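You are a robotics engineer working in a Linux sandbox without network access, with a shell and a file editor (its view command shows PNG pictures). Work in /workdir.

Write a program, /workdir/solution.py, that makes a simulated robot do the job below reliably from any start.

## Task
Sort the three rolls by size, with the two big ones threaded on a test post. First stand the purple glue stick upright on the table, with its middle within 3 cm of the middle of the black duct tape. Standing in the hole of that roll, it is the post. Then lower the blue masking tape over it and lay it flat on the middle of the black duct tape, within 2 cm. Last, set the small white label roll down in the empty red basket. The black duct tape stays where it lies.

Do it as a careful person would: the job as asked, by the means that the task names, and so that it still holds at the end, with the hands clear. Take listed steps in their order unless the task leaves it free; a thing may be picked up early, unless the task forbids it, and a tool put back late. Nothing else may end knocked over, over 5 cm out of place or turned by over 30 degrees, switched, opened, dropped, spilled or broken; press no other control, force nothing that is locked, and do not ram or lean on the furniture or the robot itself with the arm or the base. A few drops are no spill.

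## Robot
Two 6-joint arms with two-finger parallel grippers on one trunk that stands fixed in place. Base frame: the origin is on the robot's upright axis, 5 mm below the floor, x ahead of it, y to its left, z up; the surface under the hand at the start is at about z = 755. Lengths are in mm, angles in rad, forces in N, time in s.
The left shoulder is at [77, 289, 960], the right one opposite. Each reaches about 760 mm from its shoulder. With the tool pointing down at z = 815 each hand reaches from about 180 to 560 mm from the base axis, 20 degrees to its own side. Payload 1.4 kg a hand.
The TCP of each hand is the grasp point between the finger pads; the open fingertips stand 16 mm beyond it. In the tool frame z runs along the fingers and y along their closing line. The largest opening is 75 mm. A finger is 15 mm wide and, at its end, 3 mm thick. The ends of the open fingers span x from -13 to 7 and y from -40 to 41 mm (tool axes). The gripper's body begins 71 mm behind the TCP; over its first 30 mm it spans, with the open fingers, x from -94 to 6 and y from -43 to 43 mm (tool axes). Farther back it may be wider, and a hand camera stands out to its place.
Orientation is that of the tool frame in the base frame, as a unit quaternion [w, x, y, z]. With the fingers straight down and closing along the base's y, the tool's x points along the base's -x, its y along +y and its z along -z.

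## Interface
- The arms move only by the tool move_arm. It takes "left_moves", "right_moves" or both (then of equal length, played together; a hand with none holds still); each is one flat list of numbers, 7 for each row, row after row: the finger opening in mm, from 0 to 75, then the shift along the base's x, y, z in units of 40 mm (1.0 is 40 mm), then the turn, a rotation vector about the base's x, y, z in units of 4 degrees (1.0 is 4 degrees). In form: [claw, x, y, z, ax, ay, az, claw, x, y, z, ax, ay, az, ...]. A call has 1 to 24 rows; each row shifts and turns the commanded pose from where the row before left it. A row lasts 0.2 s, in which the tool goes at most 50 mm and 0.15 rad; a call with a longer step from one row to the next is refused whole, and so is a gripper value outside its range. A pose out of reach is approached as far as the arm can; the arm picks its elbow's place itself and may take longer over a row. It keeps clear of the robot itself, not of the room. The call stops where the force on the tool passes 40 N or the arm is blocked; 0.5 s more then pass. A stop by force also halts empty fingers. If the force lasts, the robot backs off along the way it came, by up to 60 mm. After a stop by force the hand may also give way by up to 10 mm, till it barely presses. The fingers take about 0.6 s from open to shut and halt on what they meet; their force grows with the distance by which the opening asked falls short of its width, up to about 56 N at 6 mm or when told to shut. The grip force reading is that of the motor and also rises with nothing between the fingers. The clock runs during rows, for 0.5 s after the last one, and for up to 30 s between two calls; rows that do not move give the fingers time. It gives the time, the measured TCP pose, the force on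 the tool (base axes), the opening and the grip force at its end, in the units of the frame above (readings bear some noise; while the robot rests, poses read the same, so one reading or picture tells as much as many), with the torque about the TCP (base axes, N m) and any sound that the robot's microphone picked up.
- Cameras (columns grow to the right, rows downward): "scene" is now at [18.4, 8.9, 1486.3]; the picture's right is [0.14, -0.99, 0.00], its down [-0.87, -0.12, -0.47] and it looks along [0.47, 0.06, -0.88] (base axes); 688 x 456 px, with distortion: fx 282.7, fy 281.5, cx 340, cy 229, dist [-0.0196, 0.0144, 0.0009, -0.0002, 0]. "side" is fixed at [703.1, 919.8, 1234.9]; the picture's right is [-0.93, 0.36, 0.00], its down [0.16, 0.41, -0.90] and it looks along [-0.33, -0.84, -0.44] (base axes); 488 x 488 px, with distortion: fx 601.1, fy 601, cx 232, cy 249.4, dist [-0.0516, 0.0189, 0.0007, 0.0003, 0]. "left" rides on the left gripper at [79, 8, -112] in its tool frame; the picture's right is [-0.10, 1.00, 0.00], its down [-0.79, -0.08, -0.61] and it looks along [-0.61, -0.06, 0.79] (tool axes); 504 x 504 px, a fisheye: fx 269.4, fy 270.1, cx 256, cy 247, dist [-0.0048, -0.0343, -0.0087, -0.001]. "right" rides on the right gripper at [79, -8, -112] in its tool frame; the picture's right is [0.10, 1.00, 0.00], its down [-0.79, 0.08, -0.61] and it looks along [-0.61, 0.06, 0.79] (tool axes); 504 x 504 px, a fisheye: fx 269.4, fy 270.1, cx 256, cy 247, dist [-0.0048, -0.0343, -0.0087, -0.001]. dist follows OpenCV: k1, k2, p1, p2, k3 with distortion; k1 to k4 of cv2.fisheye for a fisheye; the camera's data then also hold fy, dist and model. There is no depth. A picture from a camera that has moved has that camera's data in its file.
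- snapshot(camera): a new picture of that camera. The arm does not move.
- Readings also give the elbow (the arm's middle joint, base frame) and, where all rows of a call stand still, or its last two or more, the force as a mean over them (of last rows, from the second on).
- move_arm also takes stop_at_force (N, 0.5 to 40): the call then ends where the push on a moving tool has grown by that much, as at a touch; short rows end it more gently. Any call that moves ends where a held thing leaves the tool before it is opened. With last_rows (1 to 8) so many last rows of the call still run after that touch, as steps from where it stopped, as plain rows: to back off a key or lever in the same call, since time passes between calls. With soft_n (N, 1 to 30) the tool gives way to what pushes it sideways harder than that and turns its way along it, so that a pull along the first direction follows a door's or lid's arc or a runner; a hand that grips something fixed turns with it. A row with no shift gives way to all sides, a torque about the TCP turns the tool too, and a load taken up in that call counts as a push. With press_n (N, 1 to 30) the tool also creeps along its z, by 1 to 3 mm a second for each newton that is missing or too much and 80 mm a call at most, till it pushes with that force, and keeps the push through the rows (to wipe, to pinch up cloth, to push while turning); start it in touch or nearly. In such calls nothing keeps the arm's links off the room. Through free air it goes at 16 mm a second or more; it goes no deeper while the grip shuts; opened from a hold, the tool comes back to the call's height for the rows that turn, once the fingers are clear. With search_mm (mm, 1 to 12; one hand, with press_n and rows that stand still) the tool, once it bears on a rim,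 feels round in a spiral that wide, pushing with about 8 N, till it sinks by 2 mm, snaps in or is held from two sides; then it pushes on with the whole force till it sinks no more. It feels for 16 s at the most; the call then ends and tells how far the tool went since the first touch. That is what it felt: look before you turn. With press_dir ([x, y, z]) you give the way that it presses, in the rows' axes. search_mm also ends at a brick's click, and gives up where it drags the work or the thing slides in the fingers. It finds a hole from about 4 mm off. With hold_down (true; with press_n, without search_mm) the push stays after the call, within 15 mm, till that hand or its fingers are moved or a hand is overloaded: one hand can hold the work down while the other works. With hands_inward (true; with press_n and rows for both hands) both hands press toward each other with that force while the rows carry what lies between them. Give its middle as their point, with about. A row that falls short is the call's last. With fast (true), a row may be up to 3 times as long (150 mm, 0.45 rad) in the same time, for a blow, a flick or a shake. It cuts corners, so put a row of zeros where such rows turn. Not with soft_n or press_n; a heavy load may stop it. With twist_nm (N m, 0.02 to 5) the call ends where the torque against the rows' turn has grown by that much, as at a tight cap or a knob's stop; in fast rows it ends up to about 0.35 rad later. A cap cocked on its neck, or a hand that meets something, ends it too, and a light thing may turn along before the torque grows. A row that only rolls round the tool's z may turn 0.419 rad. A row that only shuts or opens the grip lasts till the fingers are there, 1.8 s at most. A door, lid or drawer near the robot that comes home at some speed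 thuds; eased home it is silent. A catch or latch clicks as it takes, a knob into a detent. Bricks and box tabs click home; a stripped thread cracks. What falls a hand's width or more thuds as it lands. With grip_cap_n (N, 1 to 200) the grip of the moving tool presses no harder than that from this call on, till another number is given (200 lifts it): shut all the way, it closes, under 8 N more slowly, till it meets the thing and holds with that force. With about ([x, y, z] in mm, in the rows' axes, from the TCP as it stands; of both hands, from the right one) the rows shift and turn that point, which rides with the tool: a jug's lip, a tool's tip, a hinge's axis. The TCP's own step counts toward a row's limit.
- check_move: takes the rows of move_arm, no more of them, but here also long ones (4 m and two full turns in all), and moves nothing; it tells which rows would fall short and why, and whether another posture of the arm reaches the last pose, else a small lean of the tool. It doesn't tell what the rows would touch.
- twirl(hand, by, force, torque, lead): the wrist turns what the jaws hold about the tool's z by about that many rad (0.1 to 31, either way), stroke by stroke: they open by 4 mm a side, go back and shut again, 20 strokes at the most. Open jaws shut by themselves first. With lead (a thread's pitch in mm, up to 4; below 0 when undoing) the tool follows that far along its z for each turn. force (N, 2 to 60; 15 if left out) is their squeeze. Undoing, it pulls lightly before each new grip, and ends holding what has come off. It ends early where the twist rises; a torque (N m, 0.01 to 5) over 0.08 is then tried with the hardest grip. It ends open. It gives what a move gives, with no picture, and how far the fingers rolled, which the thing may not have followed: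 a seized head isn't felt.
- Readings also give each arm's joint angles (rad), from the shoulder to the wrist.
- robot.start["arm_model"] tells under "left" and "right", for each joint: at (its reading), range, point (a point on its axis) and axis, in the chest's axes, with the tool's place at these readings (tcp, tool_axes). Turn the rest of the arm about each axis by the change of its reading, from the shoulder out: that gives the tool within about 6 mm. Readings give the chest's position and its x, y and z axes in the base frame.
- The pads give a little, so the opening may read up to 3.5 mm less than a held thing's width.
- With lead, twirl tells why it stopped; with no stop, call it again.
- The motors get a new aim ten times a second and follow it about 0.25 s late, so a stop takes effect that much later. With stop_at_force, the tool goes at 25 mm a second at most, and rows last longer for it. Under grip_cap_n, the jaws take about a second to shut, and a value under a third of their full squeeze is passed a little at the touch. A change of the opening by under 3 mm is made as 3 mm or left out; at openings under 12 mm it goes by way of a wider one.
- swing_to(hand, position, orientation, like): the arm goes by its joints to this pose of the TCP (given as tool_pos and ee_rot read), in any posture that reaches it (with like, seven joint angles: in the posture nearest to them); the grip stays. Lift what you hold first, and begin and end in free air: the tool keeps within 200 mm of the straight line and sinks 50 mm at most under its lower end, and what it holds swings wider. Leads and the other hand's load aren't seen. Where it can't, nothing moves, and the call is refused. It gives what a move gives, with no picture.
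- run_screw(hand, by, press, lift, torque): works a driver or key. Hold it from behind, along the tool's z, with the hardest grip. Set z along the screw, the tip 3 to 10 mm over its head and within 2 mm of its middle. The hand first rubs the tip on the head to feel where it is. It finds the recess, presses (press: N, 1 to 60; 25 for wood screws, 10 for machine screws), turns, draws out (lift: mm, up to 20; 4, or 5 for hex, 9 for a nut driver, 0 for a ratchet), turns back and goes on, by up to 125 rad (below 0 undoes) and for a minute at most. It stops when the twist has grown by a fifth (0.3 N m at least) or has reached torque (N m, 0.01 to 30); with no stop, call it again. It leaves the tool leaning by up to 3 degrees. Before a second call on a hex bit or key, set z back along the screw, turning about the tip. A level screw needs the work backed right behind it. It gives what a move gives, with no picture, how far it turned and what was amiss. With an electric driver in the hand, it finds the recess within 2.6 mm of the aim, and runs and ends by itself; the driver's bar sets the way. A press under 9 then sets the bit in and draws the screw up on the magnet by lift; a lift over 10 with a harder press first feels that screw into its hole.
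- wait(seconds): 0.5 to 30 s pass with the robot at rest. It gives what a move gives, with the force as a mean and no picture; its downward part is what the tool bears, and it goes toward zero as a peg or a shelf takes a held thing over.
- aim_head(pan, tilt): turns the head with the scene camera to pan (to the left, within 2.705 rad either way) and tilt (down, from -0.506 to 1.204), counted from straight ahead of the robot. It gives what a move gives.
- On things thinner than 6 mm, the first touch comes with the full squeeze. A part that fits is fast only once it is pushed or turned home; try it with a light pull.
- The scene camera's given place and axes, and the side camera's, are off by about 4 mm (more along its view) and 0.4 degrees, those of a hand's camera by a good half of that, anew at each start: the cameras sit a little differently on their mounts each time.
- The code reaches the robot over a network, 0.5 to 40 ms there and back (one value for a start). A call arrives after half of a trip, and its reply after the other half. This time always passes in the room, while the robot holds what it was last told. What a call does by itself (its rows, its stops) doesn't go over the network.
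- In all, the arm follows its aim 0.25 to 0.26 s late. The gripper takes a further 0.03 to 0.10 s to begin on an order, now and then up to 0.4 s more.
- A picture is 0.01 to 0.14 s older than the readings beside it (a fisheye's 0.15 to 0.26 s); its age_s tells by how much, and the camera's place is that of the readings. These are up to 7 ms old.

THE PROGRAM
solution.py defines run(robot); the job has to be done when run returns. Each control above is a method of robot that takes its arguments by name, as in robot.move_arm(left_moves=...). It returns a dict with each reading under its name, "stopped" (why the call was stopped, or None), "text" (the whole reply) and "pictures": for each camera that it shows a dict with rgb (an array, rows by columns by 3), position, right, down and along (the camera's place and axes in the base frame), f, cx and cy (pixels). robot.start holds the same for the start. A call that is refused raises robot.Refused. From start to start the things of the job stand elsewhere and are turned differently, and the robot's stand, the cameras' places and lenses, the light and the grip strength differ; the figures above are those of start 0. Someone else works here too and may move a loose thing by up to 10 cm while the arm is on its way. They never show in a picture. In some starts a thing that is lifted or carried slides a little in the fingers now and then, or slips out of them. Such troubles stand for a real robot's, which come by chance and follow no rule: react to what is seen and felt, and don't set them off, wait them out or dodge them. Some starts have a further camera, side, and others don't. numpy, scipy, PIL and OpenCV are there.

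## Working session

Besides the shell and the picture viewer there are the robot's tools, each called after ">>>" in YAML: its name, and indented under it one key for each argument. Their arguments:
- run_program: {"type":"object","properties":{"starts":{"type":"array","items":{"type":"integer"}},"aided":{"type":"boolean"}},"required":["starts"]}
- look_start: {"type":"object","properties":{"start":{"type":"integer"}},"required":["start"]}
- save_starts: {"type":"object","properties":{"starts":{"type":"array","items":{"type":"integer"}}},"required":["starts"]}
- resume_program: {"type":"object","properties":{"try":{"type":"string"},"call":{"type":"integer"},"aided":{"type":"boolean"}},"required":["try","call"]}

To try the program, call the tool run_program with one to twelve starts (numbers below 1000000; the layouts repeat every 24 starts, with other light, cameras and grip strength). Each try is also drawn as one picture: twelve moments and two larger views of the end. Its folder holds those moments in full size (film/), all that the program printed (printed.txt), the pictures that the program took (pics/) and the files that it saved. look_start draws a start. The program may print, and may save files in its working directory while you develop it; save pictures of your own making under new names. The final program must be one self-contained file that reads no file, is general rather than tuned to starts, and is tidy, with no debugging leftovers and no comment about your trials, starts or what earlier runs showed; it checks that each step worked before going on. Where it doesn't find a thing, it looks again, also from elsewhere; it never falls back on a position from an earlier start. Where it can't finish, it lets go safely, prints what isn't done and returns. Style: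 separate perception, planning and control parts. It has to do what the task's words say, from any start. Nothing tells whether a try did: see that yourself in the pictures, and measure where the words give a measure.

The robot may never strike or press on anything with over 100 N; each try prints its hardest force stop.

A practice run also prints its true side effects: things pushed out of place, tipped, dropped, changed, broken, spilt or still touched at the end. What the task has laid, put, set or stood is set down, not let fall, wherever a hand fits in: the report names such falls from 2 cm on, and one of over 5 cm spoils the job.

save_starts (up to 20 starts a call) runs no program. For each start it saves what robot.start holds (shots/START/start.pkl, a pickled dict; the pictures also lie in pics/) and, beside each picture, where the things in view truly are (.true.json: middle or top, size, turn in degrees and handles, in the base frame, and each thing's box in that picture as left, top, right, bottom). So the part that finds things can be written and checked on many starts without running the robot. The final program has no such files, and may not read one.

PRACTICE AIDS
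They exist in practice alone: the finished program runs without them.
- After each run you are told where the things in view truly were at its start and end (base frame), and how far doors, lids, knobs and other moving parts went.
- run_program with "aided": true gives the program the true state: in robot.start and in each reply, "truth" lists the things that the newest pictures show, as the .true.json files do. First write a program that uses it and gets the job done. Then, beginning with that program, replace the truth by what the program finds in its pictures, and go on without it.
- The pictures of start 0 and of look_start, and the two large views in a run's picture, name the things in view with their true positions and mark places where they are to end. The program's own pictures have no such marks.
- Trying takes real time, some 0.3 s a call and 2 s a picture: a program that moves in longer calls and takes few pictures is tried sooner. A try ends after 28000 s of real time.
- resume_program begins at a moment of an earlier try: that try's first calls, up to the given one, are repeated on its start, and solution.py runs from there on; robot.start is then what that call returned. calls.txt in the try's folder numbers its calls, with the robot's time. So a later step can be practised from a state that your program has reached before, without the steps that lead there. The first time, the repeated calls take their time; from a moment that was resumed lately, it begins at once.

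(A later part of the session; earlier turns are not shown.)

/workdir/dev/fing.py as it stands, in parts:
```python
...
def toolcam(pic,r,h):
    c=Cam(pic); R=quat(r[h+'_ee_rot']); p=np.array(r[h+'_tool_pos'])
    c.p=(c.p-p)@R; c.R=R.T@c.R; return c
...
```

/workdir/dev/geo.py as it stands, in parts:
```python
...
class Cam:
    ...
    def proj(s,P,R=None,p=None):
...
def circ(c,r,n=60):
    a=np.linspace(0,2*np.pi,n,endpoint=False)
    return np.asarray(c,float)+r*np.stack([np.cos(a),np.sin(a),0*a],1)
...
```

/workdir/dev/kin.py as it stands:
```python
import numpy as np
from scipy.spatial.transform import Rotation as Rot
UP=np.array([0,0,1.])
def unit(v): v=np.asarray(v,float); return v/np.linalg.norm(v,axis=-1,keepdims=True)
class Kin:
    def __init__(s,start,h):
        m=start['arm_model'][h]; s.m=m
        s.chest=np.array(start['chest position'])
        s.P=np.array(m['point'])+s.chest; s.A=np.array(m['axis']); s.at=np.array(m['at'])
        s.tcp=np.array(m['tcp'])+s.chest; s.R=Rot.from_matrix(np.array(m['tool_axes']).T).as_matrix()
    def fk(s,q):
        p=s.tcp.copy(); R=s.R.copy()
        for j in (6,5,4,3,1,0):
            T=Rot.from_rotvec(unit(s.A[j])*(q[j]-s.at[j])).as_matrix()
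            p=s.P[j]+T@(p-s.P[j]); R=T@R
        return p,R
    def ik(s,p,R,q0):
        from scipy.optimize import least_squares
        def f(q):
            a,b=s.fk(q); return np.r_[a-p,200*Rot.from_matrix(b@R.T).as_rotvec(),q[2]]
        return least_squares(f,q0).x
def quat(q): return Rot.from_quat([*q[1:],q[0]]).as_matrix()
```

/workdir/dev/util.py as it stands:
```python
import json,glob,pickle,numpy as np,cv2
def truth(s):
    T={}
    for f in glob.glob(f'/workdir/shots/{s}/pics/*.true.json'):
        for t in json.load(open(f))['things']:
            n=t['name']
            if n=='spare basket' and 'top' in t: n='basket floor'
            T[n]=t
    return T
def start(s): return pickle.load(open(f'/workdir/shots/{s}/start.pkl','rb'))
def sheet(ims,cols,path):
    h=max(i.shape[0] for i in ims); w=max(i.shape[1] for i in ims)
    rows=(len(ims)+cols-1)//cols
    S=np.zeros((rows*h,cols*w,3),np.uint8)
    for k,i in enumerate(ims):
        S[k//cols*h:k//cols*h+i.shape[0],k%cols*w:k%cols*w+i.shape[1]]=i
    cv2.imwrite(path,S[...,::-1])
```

View /workdir/dev/a.png

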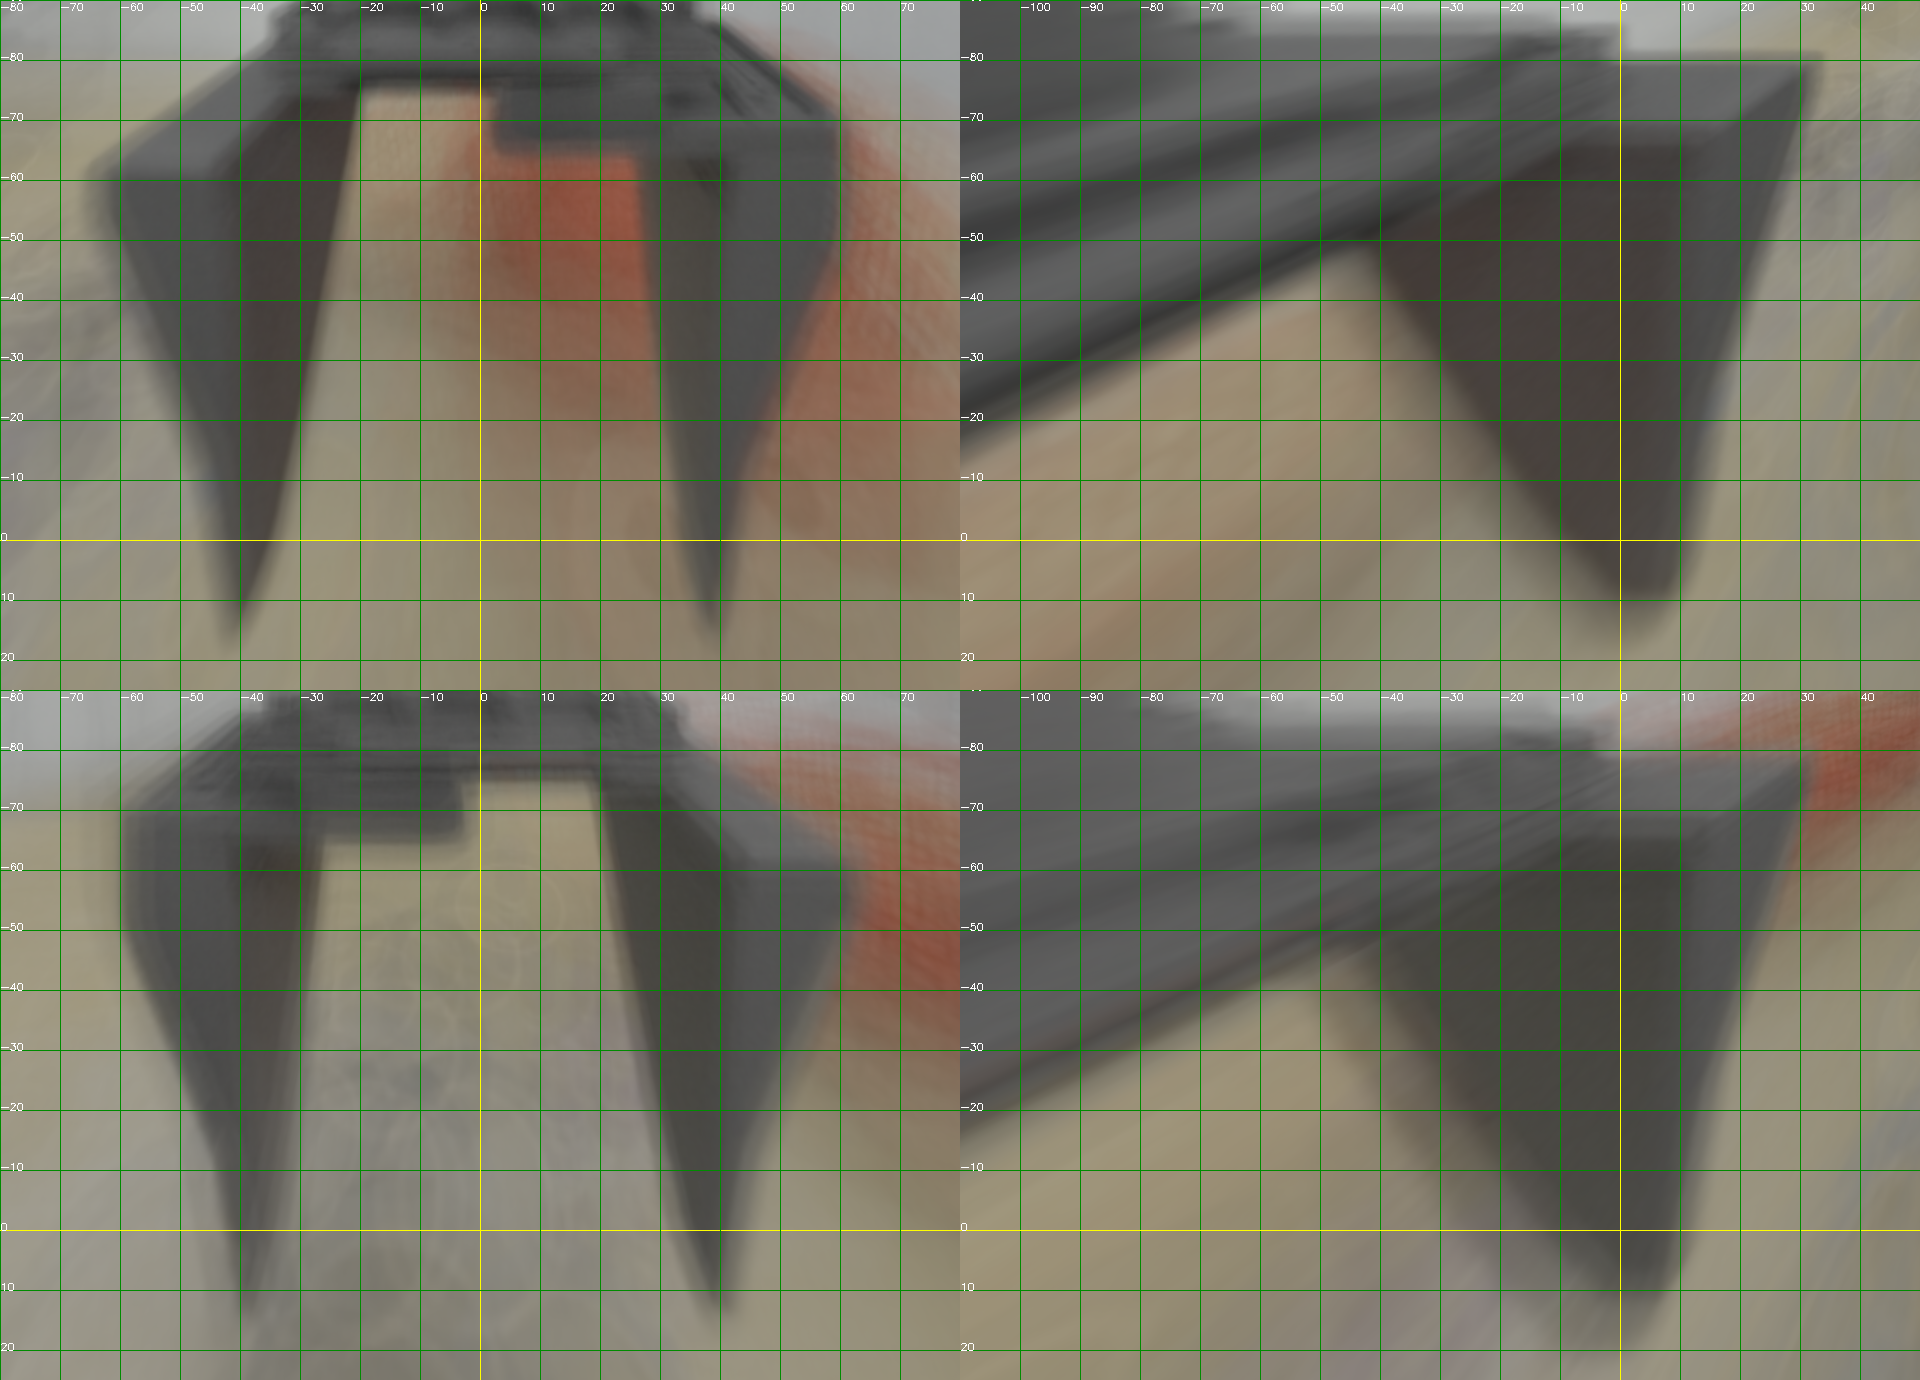

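```bash
cd /workdir/dev; cat > col.py <<'E'
from util import *
from geo import *
from kin import *
np.set_printoptions(precision=2,suppress=True,linewidth=200)
def samp(c,P):
    u=np.round(c.proj(P)).astype(int); u[:,0]=u[:,0].clip(0,c.rgb.shape[1]-1);u[:,1]=u[:,1].clip(0,c.rgb.shape[0]-1)
    return np.median(c.rgb[u[:,1],u[:,0]],0).astype(int)
for cam in ('scene','right'):
  for s in range(20):
    d=start(s);T=truth(s);c=Cam(d['pictures'][cam])
    top=lambda n:np.array([*T[n]['centre'][:2],T[n]['foot_top_z'][1]])
    z=T['sorting table']['top'][2]
    im=c.rgb.astype(np.float32); noise=np.median(np.abs(im-cv2.GaussianBlur(im,(0,0),1.5))[100:300,150:400].reshape(-1,3),0)*1.48
    sm=cv2.GaussianBlur(im,(0,0),1.2); R,G,B=sm.transpose(2,0,1)
    pm=(B>1.4*G+3)&(R>1.1*G); rm=(R>2*G+5)
    print(cam,s,'wood',samp(c,circ([*top('masking tape')[:2],z],80)),'blue',samp(c,circ(top('masking tape'),48)),'duct',samp(c,circ(top('duct tape'),49)),'label',samp(c,circ(top('spare label roll'),23)),'purple',np.median(sm[pm],0).astype(int) if pm.any() else 0,'red',np.median(sm[rm],0).astype(int),noise)
L=pickle.load(open('../runs/003_start0/log.pkl','rb'))
from fing import toolcam
for x in L:
    if x[0]=='snap' and x[3]==x[1]:
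        c=toolcam(x[4],x[6],x[1]); print(x[2],x[6][x[1]+'_grip_width'],c.p,c.R[:,2]*100)
E
python3 col.py
```

```text
scene 0 wood [79 72 52] blue [36 51 82] duct [30 29 27] label [133 126  98] purple [62 45 78] red [91 35 22] [1.78 1.74 1.7 ]
scene 1 wood [89 79 59] blue [34 49 85] duct [37 36 36] label [139 131 101] purple [56 42 70] red [104  39  25] [2.53 2.49 2.47]
scene 2 wood [67 67 56] blue [27 44 82] duct [32 33 36] label [104 106  90] purple [50 40 72] red [86 34 23] [2.12 2.1  2.12]
scene 3 wood [76 67 48] blue [35 47 78] duct [29 28 27] label [117 111  87] purple [50 37 63] red [86 32 20] [1.34 1.31 1.31]
scene 4 wood [63 61 48] blue [28 42 74] duct [29 30 32] label [126 124  99] purple [72 56 99] red [93 38 26] [1.79 1.76 1.75]
scene 5 wood [56 52 37] blue [29 39 62] duct [30 29 27] label [133 127  94] purple [59 44 75] red [93 35 20] [1.86 1.85 1.82]
scene 6 wood [77 73 54] blue [35 49 80] duct [36 36 37] label [129 126  99] purple [53 41 71] red [93 35 22] [1.73 1.71 1.68]
scene 7 wood [88 82 64] blue [40 55 90] duct [33 32 32] label [129 126 104] purple [61 46 80] red [98 37 26] [2.53 2.53 2.53]
scene 8 wood [91 80 59] blue [47 51 54] duct [64 54 43] label [74 69 54] purple [62 45 75] red [95 35 22] [1.61 1.59 1.56]
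scene 9 wood [80 75 59] blue [34 47 79] duct [31 31 31] label [123 121  99] purple [70 53 95] red [81 32 22] [1.34 1.31 1.29]
scene 10 wood [60 56 42] blue [31 45 75] duct [32 31 30] label [135 130 103] purple [50 39 65] red [78 29 18] [2.53 2.42 2.4 ]
scene 11 wood [81 78 58] blue [35 53 87] duct [30 31 30] label [109 110  87] purple [64 50 87] red [83 34 22] [1.38 1.35 1.32]
scene 12 wood [91 82 61] blue [37 52 84] duct [32 31 30] label [135 129 101] purple [53 41 70] red [90 35 24] [2.11 2.06 2.04]
scene 13 wood [98 92 75] blue [ 46  64 101] duct [44 43 41] label [175 170 138] purple [68 53 87] red [121  47  31] [3.43 3.38 3.36]
scene 14 wood [78 76 57] blue [33 53 92] duct [34 37 37] label [120 122  97] purple [59 47 85] red [79 32 21] [1.63 1.62 1.62]
scene 15 wood [84 77 56] blue [34 50 86] duct [27 27 27] label [142 137 106] purple [70 52 93] red [100  36  22] [1.44 1.42 1.4 ]
scene 16 wood [89 85 64] blue [38 57 96] duct [36 37 36] label [147 149 118] purple [66 52 92] red [102  41  26] [2.1  2.11 2.11]
scene 17 wood [62 56 41] blue [30 43 67] duct [28 27 27] label [128 123  95] purple [50 37 64] red [74 26 15] [1.79 1.74 1.72]
scene 18 wood [57 51 36] blue [28 34 54] duct [35 35 32] label [130 124  94] purple [57 41 71] red [78 28 17] [2.69 2.59 2.58]
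scene 19 wood [97 93 68] blue [35 57 99] duct [36 37 37] label [138 138 108] purple [60 46 79] red [93 37 23] [2.23 2.19 2.19]
right 0 wood [68 66 52] blue [35 49 79] duct [35 32 30] label [84 82 73] purple [49 35 67] red [65 22 12] [1.14 1.14 1.17]
right 1 wood [82 72 54] blue [68 59 51] duct [77 68 49] label [99 88 62] purple [40 28 49] red [75 28 16] [2.61 2.52 2.43]
right 2 wood [77 75 59] blue [56 57 72] duct [84 81 64] label [95 91 68] purple [41 32 60] red [77 28 18] [0.99 0.97 1.06]
right 3 wood [69 62 57] blue [45 51 42] duct [34 30 28] label [88 80 73] purple [52 36 68] red [86 29 18] [1.48 1.45 1.5 ]
right 4 wood [67 61 46] blue [33 41 69] duct [29 29 30] label [87 84 75] purple [57 41 75] red [75 27 16] [1.18 1.18 1.25]
right 5 wood [70 63 54] blue [48 56 51] duct [89 80 59] label [90 78 53] purple [40 28 48] red [79 28 15] [2.4  2.38 2.41]
right 6 wood [71 67 58] blue [53 51 47] duct [46 43 36] label [89 81 59] purple [38 27 52] red [63 23 13] [1.23 1.23 1.31]
right 7 wood [83 78 59] blue [44 57 86] duct [32 32 30] label [90 81 60] purple [46 33 63] red [72 25 15] [2.16 2.13 2.17]
right 8 wood [85 78 56] blue [37 49 76] duct [31 30 30] label [119 114  89] purple 0 red [84 29 17] [1.41 1.4  1.45]
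right 9 wood [98 90 69] blue [76 73 88] duct [40 37 35] label [88 78 56] purple [54 38 70] red [79 29 18] [1.16 1.17 1.26]
right 10 wood [77 68 49] blue [49 49 49] duct [33 32 31] label [75 64 44] purple 0 red [74 25 15] [1.63 1.6  1.61]
right 11 wood [76 70 49] blue [36 49 78] duct [27 26 23] label [83 78 63] purple [52 38 66] red [71 25 14] [2.35 2.33 2.36]
right 12 wood [87 83 64] blue [45 52 57] duct [69 63 52] label [89 83 61] purple [45 34 61] red [81 30 19] [1.03 1.03 1.07]
right 13 wood [85 77 64] blue [83 74 67] duct [44 40 35] label [99 96 89] purple 0 red [94 36 23] [1.47 1.47 1.64]
right 14 wood [54 53 41] blue [12 21 31] duct [43 43 42] label [90 87 61] purple [40 30 55] red [72 29 18] [1.19 1.21 1.25]
right 15 wood [69 64 56] blue [39 50 80] duct [30 30 30] label [74 69 61] purple [49 35 67] red [75 27 18] [2.   1.98 2.05]
right 16 wood [75 73 57] blue [54 52 46] duct [48 45 33] label [82 84 77] purple [45 35 62] red [71 27 17] [1.62 1.61 1.65]
right 17 wood [57 54 49] blue [47 45 40] duct [55 52 46] label [80 81 73] purple 0 red [75 27 18] [2.19 2.17 2.2 ]
right 18 wood [56 52 38] blue [46 45 38] duct [60 52 39] label [94 84 58] purple [41 29 52] red [77 27 15] [2.05 2.03 2.04]
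right 19 wood [97 86 64] blue [47 60 91] duct [65 54 44] label [105  94  69] purple [44 31 56] red [87 31 18] [1.58 1.54 1.6 ]
left [  79.41    7.11 -113.15] [-0.61 -0.06  0.79]
left [  80.05    6.92 -113.02] [-0.61 -0.06  0.79]
left [  79.63    6.7  -113.04] [-0.61 -0.06  0.79]
left [  79.69    6.44 -113.02] [-0.61 -0.06  0.79]
right [  78.99   -6.66 -112.06] [-0.61  0.06  0.79]
right [  78.85   -6.58 -112.02] [-0.61  0.06  0.79]
right [  79.04   -6.57 -111.98] [-0.61  0.06  0.79]
right [  78.83   -6.84 -112.29] [-0.61  0.06  0.79]
g170 75.0 [  78.88   -6.7  -111.8 ] [-60.79   5.99  79.18]
open50 49.9 [  78.88   -6.99 -112.35] [-60.77   6.09  79.19]
open25 25.1 [  78.77   -6.7  -112.1 ] [-60.75   5.89  79.21]
open0 0.0 [  79.24   -6.77 -112.2 ] [-60.87   5.93  79.12]
g125 60.3 [  79.07   -6.64 -112.05] [-60.89   5.8   79.11]
g72 60.3 [  78.86   -7.   -112.41] [-60.82   6.03  79.15]
gclosed 23.9 [  79.34   -6.99 -112.11] [-60.86   5.89  79.13]
glift 23.9 [  78.87   -6.85 -112.2 ] [-60.77   5.94  79.19]
gover 23.9 [  78.83   -6.91 -112.46] [-60.74   6.1   79.21]
glow 23.9 [  78.56   -6.99 -112.41] [-60.69   6.04  79.24]
gtouch 23.9 [  79.18   -7.22 -112.32] [-60.83   6.06  79.14]
gopen 44.9 [  78.8    -6.77 -112.42] [-60.76   5.86  79.21]
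gup 44.9 [  79.09   -6.86 -112.3 ] [-60.77   5.88  79.2 ]
b150 44.9 [  78.83   -7.17 -112.23] [-60.7    6.01  79.24]
b60 44.9 [  78.94   -6.7  -111.99] [-60.85   5.88  79.13]
b22 44.9 [  79.27   -6.85 -112.2 ] [-60.78   5.87  79.19]
bclosed 19.3 [  79.04   -6.68 -112.2 ] [-60.79   5.74  79.19]
blift 19.3 [  79.12   -6.87 -112.14] [-60.85   5.74  79.15]
bover 19.3 [  79.13   -7.01 -111.86] [-60.79   5.89  79.18]
blow 19.3 [  79.21   -6.99 -111.97] [-60.87   5.94  79.12]
btouch 19.3 [  79.     -6.88 -112.15] [-60.73   5.86  79.23]
bopen 28.3 [  79.04   -6.9  -112.21] [-60.77   5.88  79.2 ]
bup 28.3 [  79.11   -7.09 -112.  ] [-60.81   5.91  79.17]
w150 75.0 [  79.57    6.96 -113.12] [-60.78  -6.    79.18]
w85 75.0 [  79.67    6.47 -113.03] [-60.79  -5.96  79.17]
open50 49.9 [  79.76    6.53 -112.63] [-60.81  -6.11  79.15]
open25 25.1 [  79.66    6.56 -112.86] [-60.75  -6.11  79.2 ]
open0 0.0 [  79.65    6.72 -112.86] [-60.7   -6.16  79.23]
```

```bash
cd /workdir/dev; python3 -c "
from util import *
L=pickle.load(open('../runs/003_start0/log.pkl','rb'))
S={(x[2],x[3]):x[4]['rgb'] for x in L if x[0]=='snap'}
def crop(im,x0,y0,x1,y1,k,g=.6):
    im=(255*(im[y0:y1,x0:x1]/255.)**g).astype(np.uint8)
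    return cv2.resize(im,None,fx=k,fy=k,interpolation=cv2.INTER_CUBIC)
sheet([crop(S['g72','right'],180,145,320,295,4.5),crop(S['gtouch','right'],150,80,370,300,3),crop(S['bclosed','right'],0,190,180,410,3),crop(start(7)['pictures']['right']['rgb'],240,280,305,350,9),crop(start(8)['pictures']['side']['rgb'],250,265,315,335,9),crop(S['w85','left'],160,100,340,290,3.5)],3,'a.png')
"
```

```text
(no output)
```

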